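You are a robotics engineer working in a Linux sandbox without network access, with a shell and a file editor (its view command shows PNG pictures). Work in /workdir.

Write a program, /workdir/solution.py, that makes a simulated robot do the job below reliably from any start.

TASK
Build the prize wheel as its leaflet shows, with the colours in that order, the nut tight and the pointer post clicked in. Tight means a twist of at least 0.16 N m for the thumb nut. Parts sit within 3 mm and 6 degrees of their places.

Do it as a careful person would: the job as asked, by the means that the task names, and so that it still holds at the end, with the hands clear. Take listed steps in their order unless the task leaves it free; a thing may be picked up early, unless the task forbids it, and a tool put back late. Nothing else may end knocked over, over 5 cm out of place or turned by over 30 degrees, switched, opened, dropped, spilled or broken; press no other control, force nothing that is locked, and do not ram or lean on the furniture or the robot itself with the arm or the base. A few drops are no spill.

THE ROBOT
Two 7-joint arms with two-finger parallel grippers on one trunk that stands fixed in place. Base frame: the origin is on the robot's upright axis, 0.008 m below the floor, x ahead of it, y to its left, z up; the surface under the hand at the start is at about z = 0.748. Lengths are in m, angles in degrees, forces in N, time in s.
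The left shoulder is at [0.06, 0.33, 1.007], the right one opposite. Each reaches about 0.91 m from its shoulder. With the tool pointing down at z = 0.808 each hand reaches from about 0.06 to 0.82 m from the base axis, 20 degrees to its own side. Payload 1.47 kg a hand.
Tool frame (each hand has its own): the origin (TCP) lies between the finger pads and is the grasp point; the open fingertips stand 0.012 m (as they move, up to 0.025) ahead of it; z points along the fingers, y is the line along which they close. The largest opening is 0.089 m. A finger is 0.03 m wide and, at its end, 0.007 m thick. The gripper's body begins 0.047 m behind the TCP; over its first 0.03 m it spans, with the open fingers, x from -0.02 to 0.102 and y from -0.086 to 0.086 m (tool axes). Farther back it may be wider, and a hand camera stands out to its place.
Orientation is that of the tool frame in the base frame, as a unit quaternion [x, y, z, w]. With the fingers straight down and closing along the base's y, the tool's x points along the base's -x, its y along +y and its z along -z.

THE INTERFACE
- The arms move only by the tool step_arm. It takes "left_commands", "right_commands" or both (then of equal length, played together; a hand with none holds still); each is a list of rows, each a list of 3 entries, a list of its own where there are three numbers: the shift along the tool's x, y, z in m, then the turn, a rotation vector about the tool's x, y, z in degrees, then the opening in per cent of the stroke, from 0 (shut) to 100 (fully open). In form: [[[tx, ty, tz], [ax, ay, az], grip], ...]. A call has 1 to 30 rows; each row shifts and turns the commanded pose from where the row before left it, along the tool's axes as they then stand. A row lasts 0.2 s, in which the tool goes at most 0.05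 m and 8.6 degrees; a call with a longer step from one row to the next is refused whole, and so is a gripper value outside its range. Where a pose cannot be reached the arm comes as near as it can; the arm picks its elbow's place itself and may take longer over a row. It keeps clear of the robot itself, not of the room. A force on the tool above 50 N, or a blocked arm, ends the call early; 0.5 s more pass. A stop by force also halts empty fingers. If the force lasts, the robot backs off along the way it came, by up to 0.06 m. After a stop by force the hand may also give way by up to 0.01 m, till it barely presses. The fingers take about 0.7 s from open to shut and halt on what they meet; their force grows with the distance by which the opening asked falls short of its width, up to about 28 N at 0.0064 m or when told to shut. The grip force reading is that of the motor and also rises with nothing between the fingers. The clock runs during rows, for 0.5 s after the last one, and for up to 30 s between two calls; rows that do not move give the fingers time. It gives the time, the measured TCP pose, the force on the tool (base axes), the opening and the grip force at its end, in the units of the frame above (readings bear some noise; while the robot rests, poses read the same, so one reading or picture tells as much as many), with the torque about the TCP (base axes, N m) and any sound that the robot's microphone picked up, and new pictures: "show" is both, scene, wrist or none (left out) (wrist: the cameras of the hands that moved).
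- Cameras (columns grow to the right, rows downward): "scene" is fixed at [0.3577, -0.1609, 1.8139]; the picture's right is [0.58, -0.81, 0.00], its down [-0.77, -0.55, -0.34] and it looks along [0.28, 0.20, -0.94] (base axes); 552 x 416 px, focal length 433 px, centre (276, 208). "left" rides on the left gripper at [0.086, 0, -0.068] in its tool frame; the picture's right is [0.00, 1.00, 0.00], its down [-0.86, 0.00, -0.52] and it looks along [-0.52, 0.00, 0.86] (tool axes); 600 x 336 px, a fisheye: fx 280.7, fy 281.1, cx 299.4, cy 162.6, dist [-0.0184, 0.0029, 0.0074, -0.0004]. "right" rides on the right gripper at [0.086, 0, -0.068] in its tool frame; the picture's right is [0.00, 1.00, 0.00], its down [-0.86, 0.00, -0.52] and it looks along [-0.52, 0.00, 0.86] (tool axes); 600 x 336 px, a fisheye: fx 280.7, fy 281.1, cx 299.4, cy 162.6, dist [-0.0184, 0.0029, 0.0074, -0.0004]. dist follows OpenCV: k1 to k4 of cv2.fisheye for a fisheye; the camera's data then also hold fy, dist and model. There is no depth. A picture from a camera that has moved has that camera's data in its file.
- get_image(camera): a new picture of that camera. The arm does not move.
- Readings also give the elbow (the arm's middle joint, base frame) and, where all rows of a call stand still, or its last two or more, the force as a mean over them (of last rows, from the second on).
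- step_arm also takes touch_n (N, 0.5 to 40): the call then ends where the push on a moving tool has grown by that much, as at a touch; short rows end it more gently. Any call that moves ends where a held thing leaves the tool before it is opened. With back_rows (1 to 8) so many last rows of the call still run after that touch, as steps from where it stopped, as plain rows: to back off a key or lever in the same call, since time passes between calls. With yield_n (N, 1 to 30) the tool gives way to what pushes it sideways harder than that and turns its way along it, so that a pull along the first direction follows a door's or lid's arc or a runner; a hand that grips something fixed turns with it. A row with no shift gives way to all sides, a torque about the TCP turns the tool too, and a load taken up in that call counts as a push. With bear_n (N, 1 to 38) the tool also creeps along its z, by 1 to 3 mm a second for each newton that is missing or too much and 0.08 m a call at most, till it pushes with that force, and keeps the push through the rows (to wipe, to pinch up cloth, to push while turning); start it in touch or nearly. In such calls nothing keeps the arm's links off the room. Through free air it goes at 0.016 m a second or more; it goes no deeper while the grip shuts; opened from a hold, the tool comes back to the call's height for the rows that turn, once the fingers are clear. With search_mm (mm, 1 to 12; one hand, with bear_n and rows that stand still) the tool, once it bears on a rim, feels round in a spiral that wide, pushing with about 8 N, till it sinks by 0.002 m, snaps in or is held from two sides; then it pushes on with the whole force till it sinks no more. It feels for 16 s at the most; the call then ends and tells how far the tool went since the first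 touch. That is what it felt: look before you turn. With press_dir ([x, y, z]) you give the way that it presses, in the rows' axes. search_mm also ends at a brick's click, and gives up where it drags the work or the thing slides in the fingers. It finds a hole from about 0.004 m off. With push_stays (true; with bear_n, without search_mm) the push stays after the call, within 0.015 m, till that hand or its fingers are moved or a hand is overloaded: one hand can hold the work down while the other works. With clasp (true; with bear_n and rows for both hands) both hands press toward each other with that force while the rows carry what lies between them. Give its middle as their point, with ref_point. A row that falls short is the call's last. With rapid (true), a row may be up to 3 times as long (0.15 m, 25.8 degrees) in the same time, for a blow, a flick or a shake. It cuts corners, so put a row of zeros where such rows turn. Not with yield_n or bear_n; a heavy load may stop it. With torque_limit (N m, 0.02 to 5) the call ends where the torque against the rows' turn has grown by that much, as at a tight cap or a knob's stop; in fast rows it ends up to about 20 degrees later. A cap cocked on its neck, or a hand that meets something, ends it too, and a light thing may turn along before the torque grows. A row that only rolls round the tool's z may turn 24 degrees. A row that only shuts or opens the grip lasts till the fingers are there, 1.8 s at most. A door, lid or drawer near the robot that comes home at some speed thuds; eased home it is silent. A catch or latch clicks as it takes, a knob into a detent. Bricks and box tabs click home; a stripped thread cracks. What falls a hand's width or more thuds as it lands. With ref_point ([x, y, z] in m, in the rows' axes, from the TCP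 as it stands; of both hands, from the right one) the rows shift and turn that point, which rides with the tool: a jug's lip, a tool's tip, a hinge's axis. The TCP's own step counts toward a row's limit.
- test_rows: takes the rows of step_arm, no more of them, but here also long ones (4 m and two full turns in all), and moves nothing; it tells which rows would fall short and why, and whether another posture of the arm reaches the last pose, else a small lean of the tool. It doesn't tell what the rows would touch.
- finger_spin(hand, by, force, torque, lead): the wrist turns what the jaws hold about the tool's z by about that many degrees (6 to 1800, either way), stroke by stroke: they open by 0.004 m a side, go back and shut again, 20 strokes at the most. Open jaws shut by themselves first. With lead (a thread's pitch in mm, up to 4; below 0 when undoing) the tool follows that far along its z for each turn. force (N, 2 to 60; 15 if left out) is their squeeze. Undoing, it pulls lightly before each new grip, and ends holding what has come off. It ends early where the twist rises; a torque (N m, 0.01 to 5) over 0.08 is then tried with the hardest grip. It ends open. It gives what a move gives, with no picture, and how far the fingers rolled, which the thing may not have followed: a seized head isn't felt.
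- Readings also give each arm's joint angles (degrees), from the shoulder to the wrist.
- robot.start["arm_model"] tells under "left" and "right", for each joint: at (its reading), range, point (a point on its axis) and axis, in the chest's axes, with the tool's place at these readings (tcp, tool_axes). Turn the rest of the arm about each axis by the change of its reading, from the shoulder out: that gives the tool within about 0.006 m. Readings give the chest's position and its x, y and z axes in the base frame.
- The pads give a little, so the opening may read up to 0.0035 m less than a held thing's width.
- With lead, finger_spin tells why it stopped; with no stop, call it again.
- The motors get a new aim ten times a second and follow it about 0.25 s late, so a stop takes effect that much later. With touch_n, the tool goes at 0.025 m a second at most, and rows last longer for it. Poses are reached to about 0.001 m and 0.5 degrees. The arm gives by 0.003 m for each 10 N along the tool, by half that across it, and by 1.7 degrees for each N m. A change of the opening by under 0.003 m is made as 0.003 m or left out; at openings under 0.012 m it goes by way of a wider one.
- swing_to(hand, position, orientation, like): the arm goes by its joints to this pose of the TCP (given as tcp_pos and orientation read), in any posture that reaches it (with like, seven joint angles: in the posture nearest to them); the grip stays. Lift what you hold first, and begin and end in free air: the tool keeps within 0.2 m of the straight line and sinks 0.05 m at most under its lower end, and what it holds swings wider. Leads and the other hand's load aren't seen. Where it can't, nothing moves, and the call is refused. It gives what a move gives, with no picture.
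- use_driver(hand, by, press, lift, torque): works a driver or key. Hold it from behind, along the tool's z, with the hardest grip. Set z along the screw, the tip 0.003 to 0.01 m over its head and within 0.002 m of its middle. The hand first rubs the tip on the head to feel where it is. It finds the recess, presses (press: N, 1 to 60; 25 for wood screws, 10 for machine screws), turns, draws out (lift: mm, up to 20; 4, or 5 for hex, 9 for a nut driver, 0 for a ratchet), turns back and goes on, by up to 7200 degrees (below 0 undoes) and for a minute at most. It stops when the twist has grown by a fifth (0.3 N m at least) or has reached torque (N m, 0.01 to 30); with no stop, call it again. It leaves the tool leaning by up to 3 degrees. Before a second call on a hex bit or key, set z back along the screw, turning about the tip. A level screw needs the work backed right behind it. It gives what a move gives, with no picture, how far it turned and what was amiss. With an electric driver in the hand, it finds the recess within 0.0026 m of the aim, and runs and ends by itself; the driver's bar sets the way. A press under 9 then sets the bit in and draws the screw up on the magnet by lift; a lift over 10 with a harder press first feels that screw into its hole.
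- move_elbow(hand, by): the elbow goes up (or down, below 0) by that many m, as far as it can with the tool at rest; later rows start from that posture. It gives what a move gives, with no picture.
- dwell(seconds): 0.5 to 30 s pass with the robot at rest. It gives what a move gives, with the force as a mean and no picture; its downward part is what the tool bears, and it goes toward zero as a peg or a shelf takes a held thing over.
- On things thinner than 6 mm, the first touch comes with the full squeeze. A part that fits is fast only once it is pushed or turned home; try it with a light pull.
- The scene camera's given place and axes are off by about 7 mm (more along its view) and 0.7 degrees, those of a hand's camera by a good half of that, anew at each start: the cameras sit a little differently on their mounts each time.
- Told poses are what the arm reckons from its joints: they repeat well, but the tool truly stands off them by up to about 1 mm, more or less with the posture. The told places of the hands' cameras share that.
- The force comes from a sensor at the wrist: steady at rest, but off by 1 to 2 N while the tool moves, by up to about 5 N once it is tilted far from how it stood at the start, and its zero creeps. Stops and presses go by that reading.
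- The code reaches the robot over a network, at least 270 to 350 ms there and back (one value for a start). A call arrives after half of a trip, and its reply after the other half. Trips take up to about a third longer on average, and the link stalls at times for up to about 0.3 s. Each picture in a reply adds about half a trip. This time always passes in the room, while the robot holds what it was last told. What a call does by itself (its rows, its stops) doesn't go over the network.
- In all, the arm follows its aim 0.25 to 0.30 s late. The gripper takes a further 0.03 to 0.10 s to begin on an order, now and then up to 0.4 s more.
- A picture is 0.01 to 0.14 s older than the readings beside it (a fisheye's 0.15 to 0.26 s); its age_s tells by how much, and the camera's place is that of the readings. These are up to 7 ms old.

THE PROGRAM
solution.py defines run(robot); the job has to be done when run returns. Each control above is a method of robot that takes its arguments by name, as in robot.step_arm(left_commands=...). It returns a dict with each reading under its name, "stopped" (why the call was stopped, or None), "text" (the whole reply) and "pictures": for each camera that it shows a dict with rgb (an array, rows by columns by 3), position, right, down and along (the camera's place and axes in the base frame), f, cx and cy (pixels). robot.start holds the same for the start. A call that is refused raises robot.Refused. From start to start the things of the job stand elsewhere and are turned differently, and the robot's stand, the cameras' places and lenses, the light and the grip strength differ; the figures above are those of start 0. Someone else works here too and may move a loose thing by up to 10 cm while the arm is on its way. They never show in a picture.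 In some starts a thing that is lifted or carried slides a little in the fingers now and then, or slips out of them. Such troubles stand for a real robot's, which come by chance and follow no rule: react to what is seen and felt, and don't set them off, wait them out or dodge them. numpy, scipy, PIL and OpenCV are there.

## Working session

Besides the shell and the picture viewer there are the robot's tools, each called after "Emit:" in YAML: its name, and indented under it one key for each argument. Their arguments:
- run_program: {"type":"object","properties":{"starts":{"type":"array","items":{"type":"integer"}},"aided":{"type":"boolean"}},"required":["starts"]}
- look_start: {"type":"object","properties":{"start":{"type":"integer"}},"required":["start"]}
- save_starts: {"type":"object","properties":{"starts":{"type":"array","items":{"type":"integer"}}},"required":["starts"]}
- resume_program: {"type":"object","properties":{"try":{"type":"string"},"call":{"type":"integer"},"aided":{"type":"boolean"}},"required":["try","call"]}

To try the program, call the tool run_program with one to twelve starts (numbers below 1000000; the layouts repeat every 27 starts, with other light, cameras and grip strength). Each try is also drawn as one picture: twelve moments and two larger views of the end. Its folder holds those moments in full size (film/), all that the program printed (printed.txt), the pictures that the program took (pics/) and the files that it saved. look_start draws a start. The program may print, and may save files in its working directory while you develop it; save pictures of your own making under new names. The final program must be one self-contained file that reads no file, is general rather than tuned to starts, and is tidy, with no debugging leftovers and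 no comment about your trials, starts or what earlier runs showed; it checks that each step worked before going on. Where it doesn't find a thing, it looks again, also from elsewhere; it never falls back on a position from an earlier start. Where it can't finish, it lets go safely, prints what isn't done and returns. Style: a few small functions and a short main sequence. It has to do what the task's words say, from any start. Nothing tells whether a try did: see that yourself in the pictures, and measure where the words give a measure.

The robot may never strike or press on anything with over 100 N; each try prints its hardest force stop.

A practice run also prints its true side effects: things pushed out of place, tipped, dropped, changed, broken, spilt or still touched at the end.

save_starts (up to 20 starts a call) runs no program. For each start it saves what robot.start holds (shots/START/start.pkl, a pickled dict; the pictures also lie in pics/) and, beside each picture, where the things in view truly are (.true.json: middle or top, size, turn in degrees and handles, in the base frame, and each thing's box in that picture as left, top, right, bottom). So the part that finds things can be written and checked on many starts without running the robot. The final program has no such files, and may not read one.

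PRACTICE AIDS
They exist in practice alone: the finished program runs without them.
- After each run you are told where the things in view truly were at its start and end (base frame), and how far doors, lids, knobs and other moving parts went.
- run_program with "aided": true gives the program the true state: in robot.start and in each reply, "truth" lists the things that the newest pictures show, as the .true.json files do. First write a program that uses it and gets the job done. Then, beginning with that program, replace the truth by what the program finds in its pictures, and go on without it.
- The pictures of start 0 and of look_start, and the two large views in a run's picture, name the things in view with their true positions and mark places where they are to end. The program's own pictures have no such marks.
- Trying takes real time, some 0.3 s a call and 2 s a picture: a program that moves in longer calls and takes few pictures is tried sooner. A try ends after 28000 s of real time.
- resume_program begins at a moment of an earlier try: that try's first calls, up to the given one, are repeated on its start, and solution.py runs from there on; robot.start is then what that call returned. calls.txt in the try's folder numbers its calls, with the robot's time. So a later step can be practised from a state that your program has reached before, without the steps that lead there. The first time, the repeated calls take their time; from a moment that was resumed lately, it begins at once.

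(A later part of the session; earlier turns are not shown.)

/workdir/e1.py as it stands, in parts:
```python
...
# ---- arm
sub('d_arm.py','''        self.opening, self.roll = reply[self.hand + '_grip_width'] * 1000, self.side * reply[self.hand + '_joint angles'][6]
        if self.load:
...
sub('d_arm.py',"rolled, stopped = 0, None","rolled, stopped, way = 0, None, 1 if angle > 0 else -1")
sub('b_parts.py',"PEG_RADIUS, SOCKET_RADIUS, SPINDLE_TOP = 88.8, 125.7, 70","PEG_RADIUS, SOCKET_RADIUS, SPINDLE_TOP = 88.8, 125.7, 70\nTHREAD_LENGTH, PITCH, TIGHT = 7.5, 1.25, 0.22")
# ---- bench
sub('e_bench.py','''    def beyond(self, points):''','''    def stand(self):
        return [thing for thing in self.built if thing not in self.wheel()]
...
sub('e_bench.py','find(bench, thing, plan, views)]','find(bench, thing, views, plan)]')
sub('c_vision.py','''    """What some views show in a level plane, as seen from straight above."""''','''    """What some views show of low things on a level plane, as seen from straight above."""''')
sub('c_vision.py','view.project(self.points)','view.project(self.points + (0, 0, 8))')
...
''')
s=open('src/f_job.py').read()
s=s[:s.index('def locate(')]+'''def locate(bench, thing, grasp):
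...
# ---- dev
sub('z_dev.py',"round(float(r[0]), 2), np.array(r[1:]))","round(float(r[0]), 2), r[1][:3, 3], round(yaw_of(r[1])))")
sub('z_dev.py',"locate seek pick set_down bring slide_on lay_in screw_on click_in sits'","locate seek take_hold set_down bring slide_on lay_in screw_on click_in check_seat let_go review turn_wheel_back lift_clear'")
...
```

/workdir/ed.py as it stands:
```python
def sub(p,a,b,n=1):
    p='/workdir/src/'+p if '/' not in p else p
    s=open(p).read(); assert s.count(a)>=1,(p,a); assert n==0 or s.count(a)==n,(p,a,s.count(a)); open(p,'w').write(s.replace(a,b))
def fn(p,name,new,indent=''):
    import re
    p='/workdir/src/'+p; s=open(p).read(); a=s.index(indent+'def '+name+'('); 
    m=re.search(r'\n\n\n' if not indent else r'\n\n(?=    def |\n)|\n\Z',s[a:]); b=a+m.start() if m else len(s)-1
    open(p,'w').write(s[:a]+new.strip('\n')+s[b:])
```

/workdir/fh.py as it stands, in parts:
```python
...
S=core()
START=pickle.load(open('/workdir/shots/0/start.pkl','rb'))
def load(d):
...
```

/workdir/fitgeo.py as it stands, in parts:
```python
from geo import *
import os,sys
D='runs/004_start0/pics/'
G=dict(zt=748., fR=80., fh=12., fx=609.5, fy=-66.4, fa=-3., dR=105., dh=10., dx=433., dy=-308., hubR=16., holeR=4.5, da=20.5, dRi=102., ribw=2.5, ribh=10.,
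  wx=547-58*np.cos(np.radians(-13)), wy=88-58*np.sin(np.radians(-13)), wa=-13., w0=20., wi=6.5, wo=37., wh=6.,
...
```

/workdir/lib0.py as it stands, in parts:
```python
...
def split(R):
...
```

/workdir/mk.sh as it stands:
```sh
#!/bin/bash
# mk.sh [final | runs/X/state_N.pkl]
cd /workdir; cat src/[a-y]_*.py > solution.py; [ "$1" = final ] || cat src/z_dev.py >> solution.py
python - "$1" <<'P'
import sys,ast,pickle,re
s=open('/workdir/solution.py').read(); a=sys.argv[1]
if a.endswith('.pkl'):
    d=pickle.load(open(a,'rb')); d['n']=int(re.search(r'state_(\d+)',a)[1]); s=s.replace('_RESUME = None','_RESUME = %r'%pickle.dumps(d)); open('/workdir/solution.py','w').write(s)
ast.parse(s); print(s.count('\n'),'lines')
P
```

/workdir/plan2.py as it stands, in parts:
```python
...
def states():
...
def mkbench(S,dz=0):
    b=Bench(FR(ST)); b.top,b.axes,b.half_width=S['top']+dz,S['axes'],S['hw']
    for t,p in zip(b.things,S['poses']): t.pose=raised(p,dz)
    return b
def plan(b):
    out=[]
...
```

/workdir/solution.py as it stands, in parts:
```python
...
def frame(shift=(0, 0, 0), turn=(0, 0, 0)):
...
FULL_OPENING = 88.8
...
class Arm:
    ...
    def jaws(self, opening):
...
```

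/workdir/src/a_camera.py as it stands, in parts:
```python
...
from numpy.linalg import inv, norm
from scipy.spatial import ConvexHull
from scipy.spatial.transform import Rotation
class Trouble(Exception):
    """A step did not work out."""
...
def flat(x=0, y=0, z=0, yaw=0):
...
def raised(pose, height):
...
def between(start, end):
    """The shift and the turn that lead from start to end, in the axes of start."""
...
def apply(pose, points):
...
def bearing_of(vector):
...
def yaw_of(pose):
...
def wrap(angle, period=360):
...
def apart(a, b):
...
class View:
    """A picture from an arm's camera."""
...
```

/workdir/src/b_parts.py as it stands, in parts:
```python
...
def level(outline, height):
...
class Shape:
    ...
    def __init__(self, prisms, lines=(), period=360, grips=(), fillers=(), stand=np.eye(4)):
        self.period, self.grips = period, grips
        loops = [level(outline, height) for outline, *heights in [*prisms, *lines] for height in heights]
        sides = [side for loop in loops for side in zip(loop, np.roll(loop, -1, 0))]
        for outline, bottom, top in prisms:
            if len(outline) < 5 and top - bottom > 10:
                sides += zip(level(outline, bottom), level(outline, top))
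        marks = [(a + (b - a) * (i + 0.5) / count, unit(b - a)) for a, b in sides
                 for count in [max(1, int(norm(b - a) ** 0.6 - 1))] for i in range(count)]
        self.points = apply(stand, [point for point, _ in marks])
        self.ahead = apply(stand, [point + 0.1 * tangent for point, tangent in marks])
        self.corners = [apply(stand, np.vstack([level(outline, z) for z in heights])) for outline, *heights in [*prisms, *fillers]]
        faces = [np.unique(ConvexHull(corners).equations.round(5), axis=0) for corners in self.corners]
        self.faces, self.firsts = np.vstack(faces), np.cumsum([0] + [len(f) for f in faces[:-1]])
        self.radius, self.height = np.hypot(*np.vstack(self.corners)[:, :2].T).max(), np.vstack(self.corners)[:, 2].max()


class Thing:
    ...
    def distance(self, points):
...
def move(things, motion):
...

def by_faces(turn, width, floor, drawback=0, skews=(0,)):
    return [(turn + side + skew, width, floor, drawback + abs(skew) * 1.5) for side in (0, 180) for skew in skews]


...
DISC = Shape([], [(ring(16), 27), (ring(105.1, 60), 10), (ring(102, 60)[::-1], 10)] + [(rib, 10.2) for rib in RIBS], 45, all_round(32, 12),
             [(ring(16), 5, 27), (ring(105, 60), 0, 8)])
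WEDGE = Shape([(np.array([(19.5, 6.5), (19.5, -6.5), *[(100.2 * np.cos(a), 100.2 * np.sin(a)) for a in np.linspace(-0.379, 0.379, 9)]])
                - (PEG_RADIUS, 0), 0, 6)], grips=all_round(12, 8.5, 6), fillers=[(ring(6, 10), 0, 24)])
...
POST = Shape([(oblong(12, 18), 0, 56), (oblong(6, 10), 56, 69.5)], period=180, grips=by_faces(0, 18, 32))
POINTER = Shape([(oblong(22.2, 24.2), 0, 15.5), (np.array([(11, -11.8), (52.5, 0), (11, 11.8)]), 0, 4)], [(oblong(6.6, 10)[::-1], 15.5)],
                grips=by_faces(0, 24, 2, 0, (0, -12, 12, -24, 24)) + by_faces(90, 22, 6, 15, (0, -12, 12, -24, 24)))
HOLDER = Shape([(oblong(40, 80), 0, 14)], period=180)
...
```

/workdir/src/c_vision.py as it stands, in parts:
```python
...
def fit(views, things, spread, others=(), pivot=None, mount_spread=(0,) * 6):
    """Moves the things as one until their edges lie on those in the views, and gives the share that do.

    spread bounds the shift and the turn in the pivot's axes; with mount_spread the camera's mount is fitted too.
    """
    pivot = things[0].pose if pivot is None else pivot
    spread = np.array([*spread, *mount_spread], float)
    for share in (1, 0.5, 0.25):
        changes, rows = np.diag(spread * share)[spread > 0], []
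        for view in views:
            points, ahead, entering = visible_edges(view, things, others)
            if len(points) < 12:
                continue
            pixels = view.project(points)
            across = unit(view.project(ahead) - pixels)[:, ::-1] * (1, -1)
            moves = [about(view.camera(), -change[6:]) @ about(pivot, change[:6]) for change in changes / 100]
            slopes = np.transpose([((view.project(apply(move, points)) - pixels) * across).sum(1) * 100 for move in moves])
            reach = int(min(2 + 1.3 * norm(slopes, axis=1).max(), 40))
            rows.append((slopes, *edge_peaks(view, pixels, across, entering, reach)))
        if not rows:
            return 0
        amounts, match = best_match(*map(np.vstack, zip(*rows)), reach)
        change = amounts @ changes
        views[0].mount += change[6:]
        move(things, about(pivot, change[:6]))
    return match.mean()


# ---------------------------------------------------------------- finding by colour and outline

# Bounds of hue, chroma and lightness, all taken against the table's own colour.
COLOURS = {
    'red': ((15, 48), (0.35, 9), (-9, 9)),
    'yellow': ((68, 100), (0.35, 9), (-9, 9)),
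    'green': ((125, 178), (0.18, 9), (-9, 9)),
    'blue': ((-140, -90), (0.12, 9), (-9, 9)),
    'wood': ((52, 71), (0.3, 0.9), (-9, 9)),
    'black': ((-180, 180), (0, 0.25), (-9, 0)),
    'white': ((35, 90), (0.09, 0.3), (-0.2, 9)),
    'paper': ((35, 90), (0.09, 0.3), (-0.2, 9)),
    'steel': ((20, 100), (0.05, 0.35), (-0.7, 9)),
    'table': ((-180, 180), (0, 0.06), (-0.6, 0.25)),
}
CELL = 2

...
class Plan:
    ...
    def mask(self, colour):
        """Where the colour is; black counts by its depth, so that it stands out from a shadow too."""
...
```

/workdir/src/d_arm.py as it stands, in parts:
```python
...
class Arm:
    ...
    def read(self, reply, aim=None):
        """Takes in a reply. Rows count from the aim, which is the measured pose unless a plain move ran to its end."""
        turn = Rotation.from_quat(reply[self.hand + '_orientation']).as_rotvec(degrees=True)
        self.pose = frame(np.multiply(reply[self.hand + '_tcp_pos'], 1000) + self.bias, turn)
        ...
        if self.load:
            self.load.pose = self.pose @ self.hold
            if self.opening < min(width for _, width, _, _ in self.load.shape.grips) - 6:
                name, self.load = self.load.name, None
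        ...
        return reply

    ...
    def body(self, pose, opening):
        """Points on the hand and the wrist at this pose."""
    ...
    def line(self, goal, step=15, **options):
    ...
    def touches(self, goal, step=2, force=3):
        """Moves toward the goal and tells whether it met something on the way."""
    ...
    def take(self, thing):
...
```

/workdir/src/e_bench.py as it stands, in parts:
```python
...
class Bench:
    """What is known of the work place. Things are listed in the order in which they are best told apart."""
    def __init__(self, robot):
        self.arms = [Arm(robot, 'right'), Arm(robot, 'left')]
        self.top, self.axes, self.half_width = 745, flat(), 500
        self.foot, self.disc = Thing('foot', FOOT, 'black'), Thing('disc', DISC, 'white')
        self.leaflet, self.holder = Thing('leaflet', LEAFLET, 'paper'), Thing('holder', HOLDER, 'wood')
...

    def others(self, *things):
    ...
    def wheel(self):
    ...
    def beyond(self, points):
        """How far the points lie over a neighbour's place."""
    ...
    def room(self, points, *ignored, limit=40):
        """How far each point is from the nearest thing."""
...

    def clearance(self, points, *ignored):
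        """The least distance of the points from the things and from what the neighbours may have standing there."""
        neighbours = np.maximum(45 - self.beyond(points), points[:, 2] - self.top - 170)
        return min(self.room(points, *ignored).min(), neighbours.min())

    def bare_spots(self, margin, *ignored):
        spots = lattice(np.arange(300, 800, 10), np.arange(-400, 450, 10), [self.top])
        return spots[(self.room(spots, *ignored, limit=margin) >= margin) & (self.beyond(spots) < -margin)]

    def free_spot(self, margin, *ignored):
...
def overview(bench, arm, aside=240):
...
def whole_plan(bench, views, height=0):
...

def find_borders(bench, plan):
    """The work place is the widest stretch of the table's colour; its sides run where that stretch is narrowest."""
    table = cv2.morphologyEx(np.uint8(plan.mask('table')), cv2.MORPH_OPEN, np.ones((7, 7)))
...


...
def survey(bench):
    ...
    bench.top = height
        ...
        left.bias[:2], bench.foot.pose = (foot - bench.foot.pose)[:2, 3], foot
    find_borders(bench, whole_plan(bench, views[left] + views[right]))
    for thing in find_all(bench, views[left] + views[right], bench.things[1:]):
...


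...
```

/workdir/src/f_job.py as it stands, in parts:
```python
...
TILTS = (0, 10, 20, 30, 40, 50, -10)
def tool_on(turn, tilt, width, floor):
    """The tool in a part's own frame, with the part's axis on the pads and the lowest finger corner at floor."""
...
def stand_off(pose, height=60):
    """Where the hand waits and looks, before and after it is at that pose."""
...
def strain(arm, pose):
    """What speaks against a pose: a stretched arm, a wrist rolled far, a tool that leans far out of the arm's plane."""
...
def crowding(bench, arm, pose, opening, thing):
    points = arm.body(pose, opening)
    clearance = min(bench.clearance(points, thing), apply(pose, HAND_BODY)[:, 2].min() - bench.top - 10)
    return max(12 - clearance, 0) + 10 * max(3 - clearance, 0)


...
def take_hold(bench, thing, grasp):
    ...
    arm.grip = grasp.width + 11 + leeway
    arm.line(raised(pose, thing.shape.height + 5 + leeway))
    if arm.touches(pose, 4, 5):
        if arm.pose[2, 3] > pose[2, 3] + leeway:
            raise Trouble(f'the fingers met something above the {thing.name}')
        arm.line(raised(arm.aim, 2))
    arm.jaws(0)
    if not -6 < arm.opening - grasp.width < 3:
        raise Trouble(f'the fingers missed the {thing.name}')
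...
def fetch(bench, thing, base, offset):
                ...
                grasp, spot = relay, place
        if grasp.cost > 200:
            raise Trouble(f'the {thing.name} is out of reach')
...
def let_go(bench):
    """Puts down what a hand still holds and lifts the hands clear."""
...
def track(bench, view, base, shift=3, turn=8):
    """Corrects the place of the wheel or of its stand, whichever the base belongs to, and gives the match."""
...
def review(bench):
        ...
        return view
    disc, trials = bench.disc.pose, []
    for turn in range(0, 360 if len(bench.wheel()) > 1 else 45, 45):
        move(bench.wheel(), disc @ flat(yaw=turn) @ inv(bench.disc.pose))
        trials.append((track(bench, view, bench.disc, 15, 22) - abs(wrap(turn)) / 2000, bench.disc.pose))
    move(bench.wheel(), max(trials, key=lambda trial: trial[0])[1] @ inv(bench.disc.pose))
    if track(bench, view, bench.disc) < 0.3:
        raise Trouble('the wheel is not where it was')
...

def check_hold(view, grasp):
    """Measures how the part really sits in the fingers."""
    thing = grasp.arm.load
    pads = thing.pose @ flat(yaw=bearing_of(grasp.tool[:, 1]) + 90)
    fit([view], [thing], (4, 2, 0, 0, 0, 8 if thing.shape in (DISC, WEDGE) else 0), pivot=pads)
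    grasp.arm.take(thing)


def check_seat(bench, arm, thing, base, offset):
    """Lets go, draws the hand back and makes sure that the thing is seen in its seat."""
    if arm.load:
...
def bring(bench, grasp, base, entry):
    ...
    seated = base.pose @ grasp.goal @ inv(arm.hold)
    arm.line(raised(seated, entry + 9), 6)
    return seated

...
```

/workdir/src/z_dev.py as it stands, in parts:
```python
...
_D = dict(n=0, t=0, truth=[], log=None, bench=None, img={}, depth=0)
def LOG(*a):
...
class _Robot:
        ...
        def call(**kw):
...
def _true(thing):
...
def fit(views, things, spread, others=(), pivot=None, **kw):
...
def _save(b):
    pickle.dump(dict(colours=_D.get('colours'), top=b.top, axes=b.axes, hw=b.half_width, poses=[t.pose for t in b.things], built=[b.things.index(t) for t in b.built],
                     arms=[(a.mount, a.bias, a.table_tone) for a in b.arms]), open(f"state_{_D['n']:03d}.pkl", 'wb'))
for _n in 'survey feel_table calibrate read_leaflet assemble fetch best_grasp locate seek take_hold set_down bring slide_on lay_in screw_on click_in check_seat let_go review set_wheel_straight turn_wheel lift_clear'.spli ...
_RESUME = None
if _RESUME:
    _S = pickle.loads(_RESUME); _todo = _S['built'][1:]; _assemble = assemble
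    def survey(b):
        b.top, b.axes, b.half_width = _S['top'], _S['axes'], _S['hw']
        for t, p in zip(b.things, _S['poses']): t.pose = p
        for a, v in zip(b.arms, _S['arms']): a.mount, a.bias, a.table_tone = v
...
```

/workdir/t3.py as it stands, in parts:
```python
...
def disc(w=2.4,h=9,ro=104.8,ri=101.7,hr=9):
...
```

View /workdir/v/a.png

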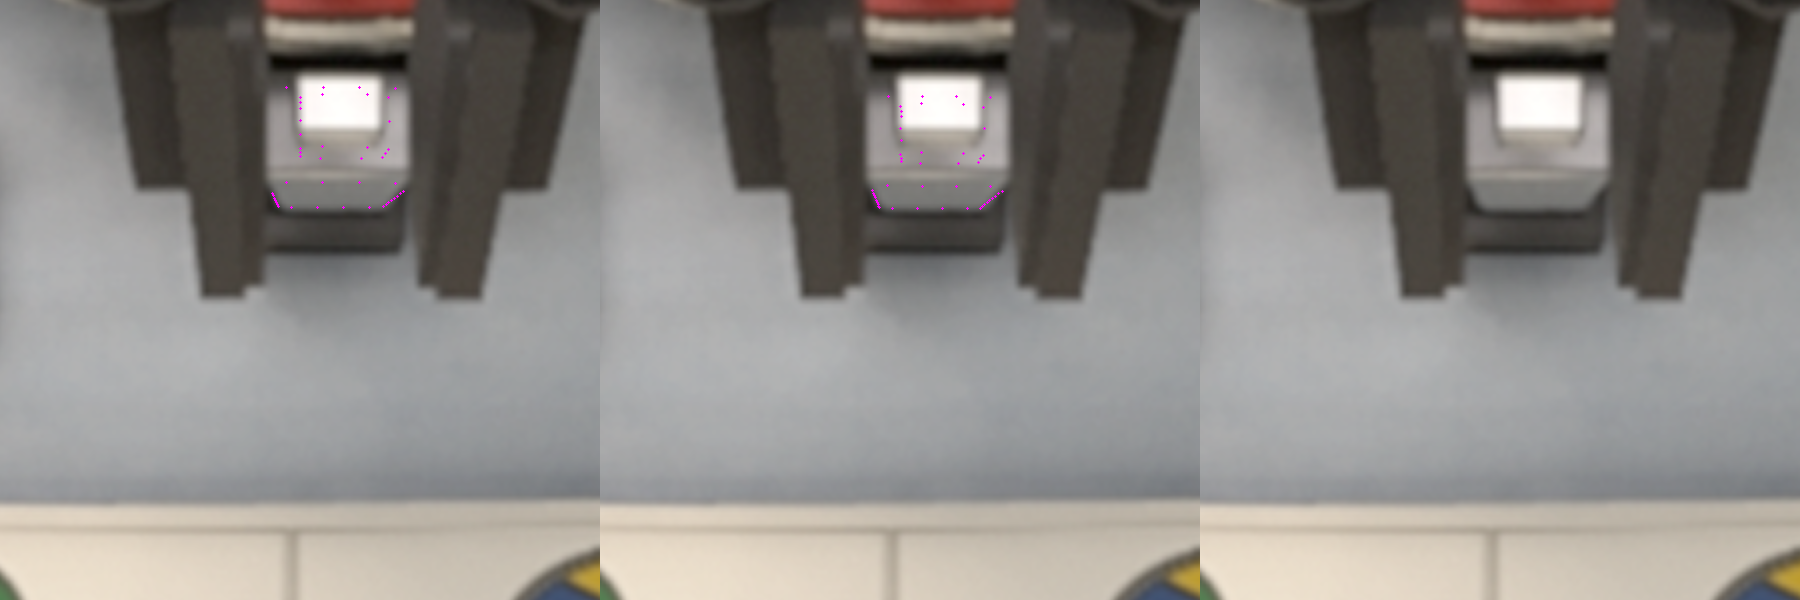

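```bash
cd /workdir && python - <<'E'
from ed import *
# multi-start fit
sub('c_vision.py',"""    return match.mean()

""","""    return match.mean()


def fit_from(starts, views, things, spread, others=(), pivot=None):
    \"\"\"Fits from each of the starts (a pose of the first thing, how unlikely it is) and keeps the best outcome.\"\"\"
    trials = []
    for pose, doubt in starts:
        move(things, pose @ inv(things[0].pose))
        trials.append((fit(views, things, spread, others, pivot) - doubt, things[0].pose))
    match, pose = max(trials, key=lambda trial: trial[0])
    move(things, pose @ inv(things[0].pose))
    return match

""")
fn('f_job.py','check_hold','''
def check_hold(view, grasp):
    """Measures how the part really sits in the fingers; a tall one may have slid down and tipped."""
    thing = grasp.arm.load
    tall, turns = thing.shape in (DISC, POST), thing.shape in (DISC, WEDGE)
    starts = [(raised(thing.pose, -slid), slid / 500) for slid in ((0, 8, 18) if tall else [0])]
    pads = thing.pose @ flat(yaw=bearing_of(grasp.tool[:, 1]) + 90)
    fit_from(starts, [view], [thing], (4, 2, 4 * tall, 0, 4 * tall, 8 * turns), pivot=pads)
    grasp.arm.take(thing)
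''')
sub('f_job.py',"""    disc, trials = bench.disc.pose, []
    for turn in range(0, 360 if len(bench.wheel()) > 1 else 45, 45):
        move(bench.wheel(), disc @ flat(yaw=turn) @ inv(bench.disc.pose))
        trials.append((track(bench, view, bench.disc, 15, 22) - abs(wrap(turn)) / 2000, bench.disc.pose))
    move(bench.wheel(), max(trials, key=lambda trial: trial[0])[1] @ inv(bench.disc.pose))
""","""    starts = [(bench.disc.pose @ flat(yaw=turn), abs(turn) / 2000) for turn in range(-135, 181, 45)]
    fit_from(starts, [view], bench.wheel(), (15, 15, 0, 0, 0, 22), bench.others())
""")
sub('f_job.py',"    arm.line(raised(seated, entry + 9), 6)\n","    arm.touches(raised(seated, entry + 9), 6, 5)\n")
# bare map
sub('e_bench.py',"""        self.top, self.axes, self.half_width = 745, flat(), 500
""","""        self.top, self.axes, self.half_width, self.clutter, self.snags = 745, flat(), 500, None, []
""")
fn('e_bench.py','clearance','''
    def clearance(self, points, *ignored):
        """The least distance of the points from the things and from what the neighbours may have standing there."""
        neighbours = np.maximum(40 - self.beyond(points), points[:, 2] - self.top - 170)
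        if self.clutter:
            aside = self.clutter.query(points[:, :2], distance_upper_bound=50)[0]
            neighbours = np.where(aside > CELL, np.maximum(neighbours, aside), neighbours)
        return min(self.room(points, *ignored).min(), max(neighbours.min(), neighbours.min() / 2))
''','    ')
fn('e_bench.py','find_borders','''
def find_borders(bench, views):
    """The work place is the widest stretch of the table's colour; its sides run where that stretch is narrowest.

    Beyond them, whatever no view shows as bare table counts as a neighbour's clutter.
    """
    plans = [whole_plan(bench, some) for some in (views, *([view] for view in views))]
    table, *bare = (cv2.morphologyEx(np.uint8(plan.mask('table')), cv2.MORPH_OPEN, np.ones((7, 7))) for plan in plans)
    _, labels, stats, _ = cv2.connectedComponentsWithStats(table)
    points = plans[0].points
    outline = cv2.convexHull(np.float32(points[labels == 1 + stats[1:, cv2.CC_STAT_AREA].argmax(), :2]))[:, 0]
    axes = min((flat(yaw=yaw) for yaw in np.arange(-20, 20, 0.25)), key=lambda axes: np.ptp(outline @ axes[:2, 1]))
    across = outline @ axes[:2, 1]
    bench.axes, bench.half_width = axes @ flat(y=(across.max() + across.min()) / 2), np.ptp(across) / 2
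    bench.clutter = KDTree(points[~np.any(bare, 0) & (bench.beyond(points) > 40), :2])
''')
sub('e_bench.py',"    find_borders(bench, plan)\n","    find_borders(bench, views[left] + views[right])\n")
sub('e_bench.py',"find_borders(bench, whole_plan(bench, views[left] + views[right]))","find_borders(bench, views[left] + views[right])")
sub('a_camera.py',"import ConvexHull","import ConvexHull, KDTree")
# snags
sub('f_job.py',"""    return max(12 - clearance, 0) + 10 * max(3 - clearance, 0)
""","""    snags = sum(apart(pose, snag) < 30 and norm(between(pose, snag)[1]) < 20 for snag in bench.snags)
    return max(12 - clearance, 0) + 10 * max(3 - clearance, 0) + 15 * snags ** 2
""")
sub('f_job.py',"""            raise Trouble(f'the fingers met something above the {thing.name}')
""","""            bench.snags.append(pose)
            raise Trouble(f'the hand met something above the {thing.name}')
""")
sub('z_dev.py',"hw=b.half_width,","hw=b.half_width, clutter=np.int16(b.clutter.data[b.beyond(level(b.clutter.data, 0)) < 160]),")
sub('z_dev.py',"_S['hw']\n","_S['hw']; b.clutter = KDTree(_S['clutter']) if 'clutter' in _S else None\n")
sub('/workdir/plan2.py',"    for t,p in zip(b.things,S['poses']): t.pose=raised(p,dz)\n","    for t,p in zip(b.things,S['poses']): t.pose=raised(p,dz)\n    if 'clutter' in S: b.clutter=KDTree(S['clutter'])\n")
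E
cat > t_cl.py <<'E'
from fh import *
import json
ims=[]
for r in sys.argv[1:]:
  for d in sorted(glob.glob('runs/'+r)):
    sts=sorted(glob.glob(d+'/state_*.pkl'))
    if not sts: continue
    St=pickle.load(open(sts[0],'rb')); b=S.Bench(types.SimpleNamespace(start=START)); b.top=St['top']
    for a,v in zip(b.arms,St['arms']): a.mount,a.bias,a.table_tone=v
    pics=iter(sorted(p for p in glob.glob(d+'/pics/*.png') if not p.split('/')[-1].startswith('000')))
    def view(arm):
        p=next(pics); j=json.load(open(p[:-3]+'json')); j['rgb']=cv2.imread(p)[...,::-1]; assert arm.hand in p
        R=np.transpose([j[k] for k in('right','down','along')])@np.array([[0,1,0],[-.857,0,-.515],[-.515,0,.857]]); arm.pose=np.eye(4); arm.pose[:3,:3]=R; arm.pose[:3,3]=np.array(j['position'])*1000-R@(86,0,-68)+arm.bias
        return S.View(j,arm)
    S.Arm.view=view; S.go=lambda *a:None
    V=S.overview(b,b.arms[1])+S.overview(b,b.arms[0]); S.find_borders(b,V)
    for f in sts:
        X=pickle.load(open(f,'rb')); X['clutter']=np.int16(b.clutter.data[b.beyond(S.level(b.clutter.data,0))<160]); pickle.dump(X,open(f,'wb'))
    P=S.whole_plan(b,V); im=(np.exp(P.tone)*130).clip(0,255)[...,::-1]; ij=((b.clutter.data-P.points[0,0,:2])/2).astype(int); im[ij[:,0],ij[:,1]]*=(1,.5,1); ims.append(im[::-1,::-1])
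ims=ims[:6]; ims+=[ims[0]*0]*(-len(ims)%3); cv2.imwrite('v/a.png',np.vstack([np.hstack(ims[i:i+3]) for i in range(0,len(ims),3)]))
E
python t_cl.py 022_start20 021_start22 022_start24 020_start12 021_start18 019_start7 '02*' '019*'; python plan2.py | cut -c1-200
```

```text
0 732 red*:21l40 [ 47  30   0 138   0 -28 -16] gre*:15l-10 [ 43  22   0 122   0  39 -61] blu:22l20
1 732 red:30r10 gre:32l20 nut*:14l30 [ 43  27   0 133   0  -7  31] poi:23r30
2 732 blu*:26l40 [ 55  20   0 154   0 -28  48] gre:25r10 nut*:2l0 [ 36  32   0 109   0  38   6] poi*:2r0 [ 38  30   0 111   0  37  38]
3 732 gre:26l30
4 732 gre:30r40 blu:29r30 cov:29l40
5 732 nut*:6l10 [ 41  21   0 130   0  18  12]
6 732 gre*:12l-10 [ 41  28   0 111   0  47 -33] blu:26l30 poi*:25r20 [ 38  23   0 131   0   4  -6]
7 732 poi*:80r50 [ 68  31   0 146   0 -37  56]
8 732 nut*:6l10 [ 37  28   0 119   0  22   7]
9 732 gre:26l-10 blu:25l20 poi*:8r0 [ 42  29   0 114   0  36  -2]
10 732 red*:16l30 [ 59  15   0 152   0 -10  48]
11 732 red:22l20 yel:24l-10 gre:22l10
12 732 cov:31l50 poi*:64r50 [ 42  35   0 148   0 -53  14] poi:23l-10
13 732 red:22l20 blu:22l20 poi*:8r10 [ 41  24   0 125   0  19  -3] poi:23l20
14 732 red:29r20 gre:35l30 blu:32r40 nut*:11l20 [ 40  26   0 126   0   8  27]
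15 732 yel*:56l-10 [ 29  26   0 115   0  48   0] blu:22l20 nut*:15l30 [ 33  24   0 140   0 -14 -12]
16 732 gre:25l-10 poi*:276r40 [ 28  27   0 142   0 -27 -34]
17 732 gre:27l-10 blu:23l20 nut*:7l10 [ 37  25   0 124   0  20   8]
18 732 red:23l20 yel:27l-10 poi*:41r40 [ 39  29   0 143   0 -32  -7]
19 732 yel:24l20 gre:26l20 blu:27l30 nut*:27l40 [ 33  31   0 139   0 -29 -14]
20 732 blu:35l30 poi*:116r40 [ 42  25   0 154   0 -37  24]
21 732 bea:23l40 red:29r30 blu:32l40 nut*:14l30 [ 43  27   0 133   0  -7  31]
22 732 blu:27l20 poi*:185r50 [ 49  33   0 145   0 -45  39]
23 732 red*:11l20 [ 53   7   0 158   0  -4  25] nut*:8l10 [ 27  17   0 137   0  15 -17]
24 732 blu:27l30 poi*:104r50 [ 54  32   0 142   0 -36  54]
25 732 gre:29l20 blu:26r30 nut*:18l40 [ 45  30   0 137   0 -23  37]
26 732 gre:25l-10 blu:23l20 poi:22r30[ WARN:0@23.513] global loadsave.cpp:1063 imwrite_ Unsupported depth image for selected encoder is fallbacked to CV_8U.
```

View /workdir/v/a.png

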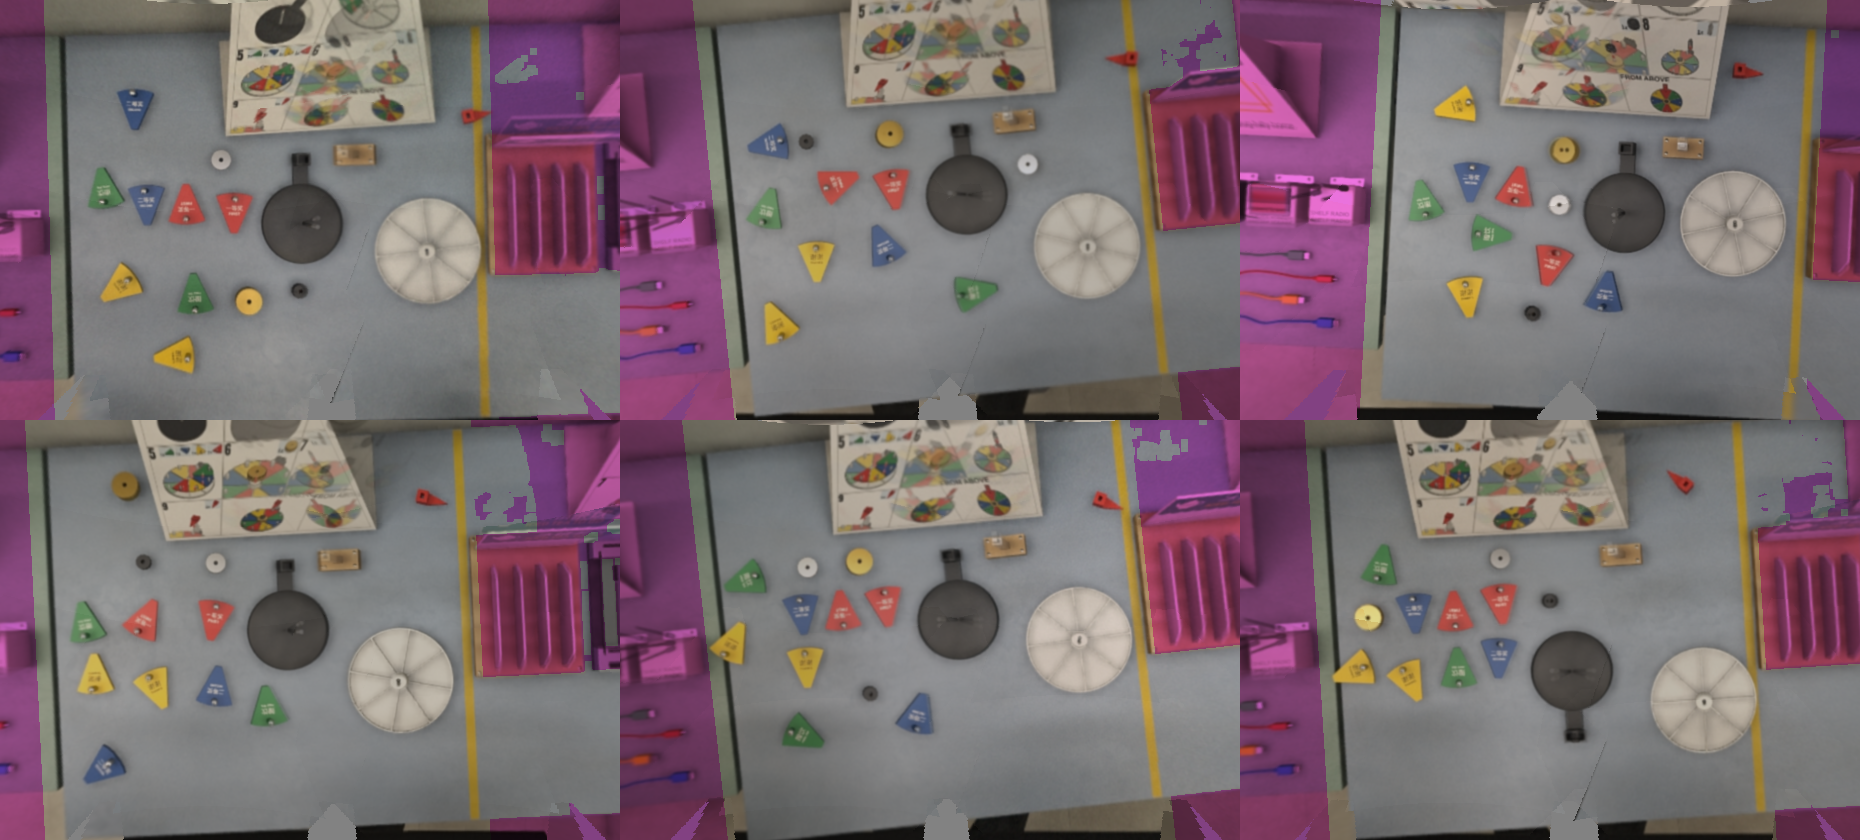

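```bash
cd /workdir && sed 's/^    P=S.whole_plan(b,V);.*/    P=S.whole_plan(b,V[-1:]); be=b.beyond(P.points); u=(S.apply(inv(St["poses"][12]@S.flat(yaw=-S.wrap(S.yaw_of(St["poses"][12])-S.yaw_of(b.axes)))),P.points))[...,0]; T=P.tone[(be>45)\&(be<130)\&(u>55)\&(u<170)\&P.seen]; r,g,bl=T.T; ti=(r-g,(r+g)\/2-bl); print(d[5:],*[np.percentile(x,[3,50,97]) for x in (S.bearing_of(ti),np.hypot(*ti),T.mean(1))])/; /^ims=ims/d' t_cl.py > t_cl2.py; python t_cl2.py 022_start20 021_start22 022_start16 020_start12 021_start18 019_start7 022_start26 021_start13 021_start11
cat > t_g.py <<'E'
from plan2 import *
for s in sys.argv[1:]:
    b=mkbench(states()[int(s)]); th=b.pointer; b.disc.pose=raised(b.foot.pose,26); b.post.pose=b.foot.pose@flat(125.7,z=8)
    print(s,th.pose[:3,3],round(yaw_of(th.pose)), b.beyond(th.pose[:3,3]).round(), (inv(b.leaflet.pose)@th.pose)[:2,3])
    a=b.arms[0]; R=[]
    for turn,width,floor,dr in th.shape.grips:
        for tilt in TILTS:
            p=th.pose@tool_on(turn,tilt,width,floor); s=strain(a,p)
            if s<np.inf:
                pts=a.body(p,width+14); ro=b.room(pts,th); cl=np.array([b.clearance(q[None],*b.things) for q in pts])
                R.append((s+crowding(b,a,p,width+14,th)+dr,turn,tilt,s,ro.min(),*apply(inv(p),pts[ro.argmin()]),cl.min(),*(apply(inv(p),pts[cl.argmin()]))))
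    print(np.int32(np.round(sorted(R)[:4])))
E
python t_g.py 16 20 22 24 7 12
```

```text
022_start20 [-150.91 -141.19 -132.99] [0.07 0.1  0.12] [-0.2  -0.17 -0.08]
021_start22 [-148.77 -134.52 -125.09] [0.03 0.05 0.06] [-0.23 -0.21 -0.18]
022_start16 [-133.12 -127.84   90.52] [0.04 0.09 0.1 ] [-0.08 -0.05  0.12]
020_start12 [-140.65 -134.27 -129.79] [0.05 0.07 0.08] [-0.12 -0.1  -0.07]
021_start18 [-128.68 -120.27 -108.57] [0.04 0.07 0.08] [-0.03 -0.    0.03]
019_start7 [-146.18 -129.78 -120.86] [0.03 0.06 0.07] [-0.16 -0.13 -0.07]
022_start26 [-132.69 -125.4  -120.06] [0.04 0.07 0.08] [-0.06 -0.04  0.03]
021_start13 [-128.47 -124.07 -120.1 ] [0.04 0.06 0.07] [-0.14 -0.11 -0.07]
021_start11 [-132.62 -128.43 -124.64] [0.08 0.11 0.12] [-0.21 -0.18 -0.13]
16 [ 892.9 -213.7  739.6] 113 -64.0 [ -59.7 -328.6]
[[ 255  282   40    8   40  -15  -18   24  -16 -150  -15 -261]
 [ 267  246   40    1   40  -15  -18   24  -16 -124  151 -227]
 [ 273  270   40    3   40  -15  -18   24  -19 -166   74 -265]
 [ 282  246   50    0   40  -15  -18   24  -17 -126  156 -236]]
20 [ 805.4 -277.2  733.3] -77 -5.0 [ -91.4 -276.2]
[[ 96  24  40   7  -1 -20 -61 -47  -1 104  20 -47]
 [105  24  50  10  -2 -20 -61 -47  16  15  26  24]
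 [114  12  40  13  -4 -20 -61 -47  -1 104  20 -47]
 [156  66  30   0  24   0 -40 -21  -6  20  60 -47]]
22 [ 920.4 -362.5  737. ] 85 10.0 [ -43.8 -363.7]
[[ 161  246   50   10   40  -15  -18   24   -5  -20  135 -133]
 [ 295  258   50    4   40  -15  -18   24  -20  -50  141 -151]
 [ 399  270   50    2   40  -15  -18   24  -31  -76  129 -173]
 [ 490  294   50    7   40  -15  -18   24  -35 -159   44 -292]]
24 [ 897.3 -338.9  750. ] -95 -129.0 [   2.  -262.5]
[[  81  102   50    0   -1   20  -60  -47   21 -154   97 -268]
 [ 103  114   40    2    5   20  -60  -47   -1  -98   96 -211]
 [ 105  102   40    0   -3   20  -60  -47   21 -157  100 -254]
 [ 115  114   50    0   10   20  -60  -47   -2 -100   90 -218]]
7 [ 907.3 -232.3  733.8] 49 -98.0 [ -19.  -329.3]
[[  55  294   50    4   35  -20  -60  -77   40  -15  -18   24]
 [ 264  -24   40   11   40  -15  -19   24  -16 -168   62 -269]
 [ 268  -24   50    2   40  -15  -19   24  -17  -99   92 -216]
 [ 431  -12   50   10   40  -15  -19   24  -33 -106   71 -242]]
12 [ 884.8 -186.7  740.7] -103 -63.0 [ -38.9 -307.9]
[[  39   78   50    6   15    0  -60  -77   18  -49  190 -181]
 [ 136   90   50    0   24  -20  -60  -47   -7  -86  184 -207]
 [ 136   90   40    4   25    0  -60  -77   -7  -85  178 -203]
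 [ 277  102   40    0   34  -20  -60  -47  -18 -120  155 -224]]
```

```bash
cd /workdir && python - <<'E'
from ed import *
sub('c_vision.py',"""    'table': ((-180, 180), (0, 0.06), (-0.6, 0.25)),
""","""    'table': ((-180, 180), (0, 0.06), (-0.6, 0.25)),
    'shaded table': ((-160, -100), (0, 0.16), (-0.6, 0.15)),
""")
sub('e_bench.py',"""    table, *bare = (cv2.morphologyEx(np.uint8(plan.mask('table')), cv2.MORPH_OPEN, np.ones((7, 7))) for plan in plans)
""","""    masks = [plans[0].mask('table')] + [plan.mask('table') + plan.mask('shaded table') for plan in plans]
    table, *bare = (cv2.morphologyEx(np.uint8(mask), cv2.MORPH_OPEN, np.ones((7, 7))) for mask in masks)
""")
sub('e_bench.py',"""        return min(self.room(points, *ignored).min(), max(neighbours.min(), neighbours.min() / 2))
""","""        leaflet = np.inf if self.leaflet.pose is None else self.leaflet.distance(points).min() - 5
        return min(self.room(points, *ignored).min(), leaflet, max(neighbours.min(), neighbours.min() / 2))
""")
sub('b_parts.py',"""                grips=by_faces(0, 24, 2, 0, (0, -12, 12, -24, 24)) + by_faces(90, 22, 6, 15, (0, -12, 12, -24, 24)))""",
"""                grips=by_faces(0, 24, 2, 0, 24) + by_faces(90, 22, 6, 15, 24) + by_faces(45, 32, 6, 60, 12) + by_faces(135, 32, 6, 60, 12))""")
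fn('b_parts.py','by_faces','''
def by_faces(turn, width, floor, drawback=0, skew=0):
    """Grips from two opposite sides, up to skew off square; the closing jaws turn the part straight."""
    return [(turn + side + off, width, floor, drawback + abs(off) * 1.5) for side in (0, 180) for off in range(-skew, skew + 1, 6)]
''')
sub('b_parts.py',"        self.period, self.grips = period, grips\n","        self.period, self.grips, self.least_width = period, grips, min((grip[1] for grip in grips), default=0) - 6\n")
sub('d_arm.py',"self.opening < min(width for _, width, _, _ in self.load.shape.grips) - 6","self.opening < self.load.shape.least_width")
sub('f_job.py',"if not -6 < arm.opening - grasp.width < 3:","if not thing.shape.least_width < arm.opening < grasp.width + 3:")
sub('f_job.py',"if grasp.cost > 200:","if grasp.cost > 300:")
E
python t_cl.py '02*' '019*' 2>/dev/null; python t_g.py 16 20 22 24 7 12
```

```text
16 [ 892.9 -213.7  739.6] 113 -64.0 [ -59.7 -328.6]
[[  63  225   50    3   35    0  -65  -77   15  -63  190 -191]
 [  72  225   40   10   36  -20  -65  -77   10  -61  184 -190]
 [  79  219   50   10   28    0  -65  -77   23    0  -65  -77]
 [ 125  231   50    0   38  -20  -65  -47   -1  -82  186 -204]]
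20 [ 805.4 -277.2  733.3] -77 -5.0 [ -91.4 -276.2]
[[  34   90   10    3   25   17  -40  -21    2  -21   39 -145]
 [  35   84   10    3   25   20  -60  -47    4  -21   39 -145]
 [  36   96   10    4   23  104  -20  -47    4  -21   39 -145]
 [  44   18   20    8    8  -20  -61  -47    3  -20  -61  -47]]
22 [ 920.4 -362.5  737. ] 85 10.0 [ -43.8 -363.7]
[[ 161  246   50   10   40  -15  -18   24   -5  -20  135 -133]
 [ 231  252   50    6   40  -15  -18   24  -13  -35  140 -142]
 [ 295  258   50    4   40  -15  -18   24  -20  -50  141 -151]
 [ 350  264   50    3   40  -15  -18   24  -26  -64  137 -162]]
24 [ 897.3 -338.9  750. ] -95 -129.0 [   2.  -262.5]
[[  93  108   50    0    4   20  -60  -47   -1   20  -60  -47]
 [ 103  114   40    2    5   20  -60  -47   -1  -98   96 -211]
 [ 115  114   50    0   10   20  -60  -47   -2 -100   90 -218]
 [ 129  108   40    0    1   20  -60  -47   -4   20  -60  -47]]
7 [ 907.3 -232.3  733.8] 49 -98.0 [ -19.  -329.3]
[[  51  288   50    9   30  -20  -60  -77   25  -20  -60  -77]
 [  55  294   50    4   35  -20  -60  -77   30  -20  -60  -77]
 [  69  315   50    0   40  -15  -23   23    3 -140  134 -249]
 [  70  309   50    0   40  -15  -23   23   11 -127  154 -237]]
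12 [ 884.8 -186.7  740.7] -103 -63.0 [ -38.9 -307.9]
[[  41   78   50    6   15    0  -60  -77   10    0  -60  -77]
 [  53   84   50    1   20  -20  -60  -47    1  -67  189 -194]
 [  63   72   50   14   10  -20  -60  -77    5  -20  -60  -77]
 [  79   84   40    7   21    0  -60  -77   -1  -65  183 -192]]
```

```bash
cd /workdir && python - <<'E'
from ed import *
sub('f_job.py',"""    arm.line(raised(pose, thing.shape.height + 5 + leeway))
    if arm.touches(pose, 4, 5):
""","""    if arm.touches(raised(pose, thing.shape.height + 5 + leeway), 5, 6) or arm.touches(pose, 4, 5):
""")
sub('z_dev.py',"_RESUME = None\n",'''_DROP = {}
if _DROP:
    _rng = np.random.default_rng(int(time.time() * 1000) % 2 ** 31); _swing = Arm.swing; _left = {}
    def _dropswing(self, pose):
        t = self.load; far = apart(self.aim, pose)
        if t and _left.setdefault(t, _DROP.get(t.name.split()[-1], 0)) > 0 and (_rng.random() < .35 or apart(pose, _D['bench'].foot.pose) < (135 if t.name[:2] == 'po' else 100)):
            _left[t] -= 1; shift, turn = between(self.aim, pose); n = int(max(norm(shift) / 24, norm(turn) / 7, 2)) + 1; k = int(_rng.integers(0, n)); w = self.opening
            ps = [self.aim @ frame(shift * s, turn * s) for s in np.linspace(0, 1, n + 1)]; ps += [ps[-1]] * 2
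            rows = [[(a / 1000).tolist(), b.tolist(), (w + 12) / .888 if i >= k else 0] for i, (a, b) in enumerate(between(p, q) for p, q in zip(ps, ps[1:]))]
            self.load = None; self.call(self.robot.step_arm, pose, **{self.hand + '_commands': rows}); t.pose = pose @ self.hold
            self.jaws(FULL_OPENING); self.line(stand_off(self.aim, 50)); v = self.view(); cv2.imwrite(f"drop_{_D['n']:03d}.jpg", v.lens['rgb'][..., ::-1])
            LOG('DROP', t.name, k, n, 'h', round(t.pose[2, 3] - _D['bench'].top), _true(t)); self.line(pose); self.load = t; self.jaws(0)
        _swing(self, pose)
    Arm.swing = _dropswing
    if _DROP.get('skip'):
        _asm = assemble; _seek = seek
        def seek(b, t):
            _left[t.name] = _left.get(t.name, 0) + 1
            if _left[t.name] > 3: raise KeyError(t.name)
            _seek(b, t)
        def assemble(b, t, *a, **k):
            _left[t.name] = 0
            try: _asm(b, t, *a, **k)
            except (Trouble, KeyError) as e: print('SKIP', t.name); LOG('SKIP', t.name); let_go(b)
_RESUME = None
''')
sub('/workdir/mk.sh',"ast.parse(s);","import os\nif os.environ.get('DROP'): s=s.replace('_DROP = {}','_DROP = dict(%s)'%os.environ['DROP']); open('/workdir/solution.py','w').write(s)\nast.parse(s);")
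E
DROP="wedge=1,bearing=1,disc=1,cover=1,nut=2,post=1,pointer=2,skip=1" ./mk.sh
```

```text
1288 lines
```

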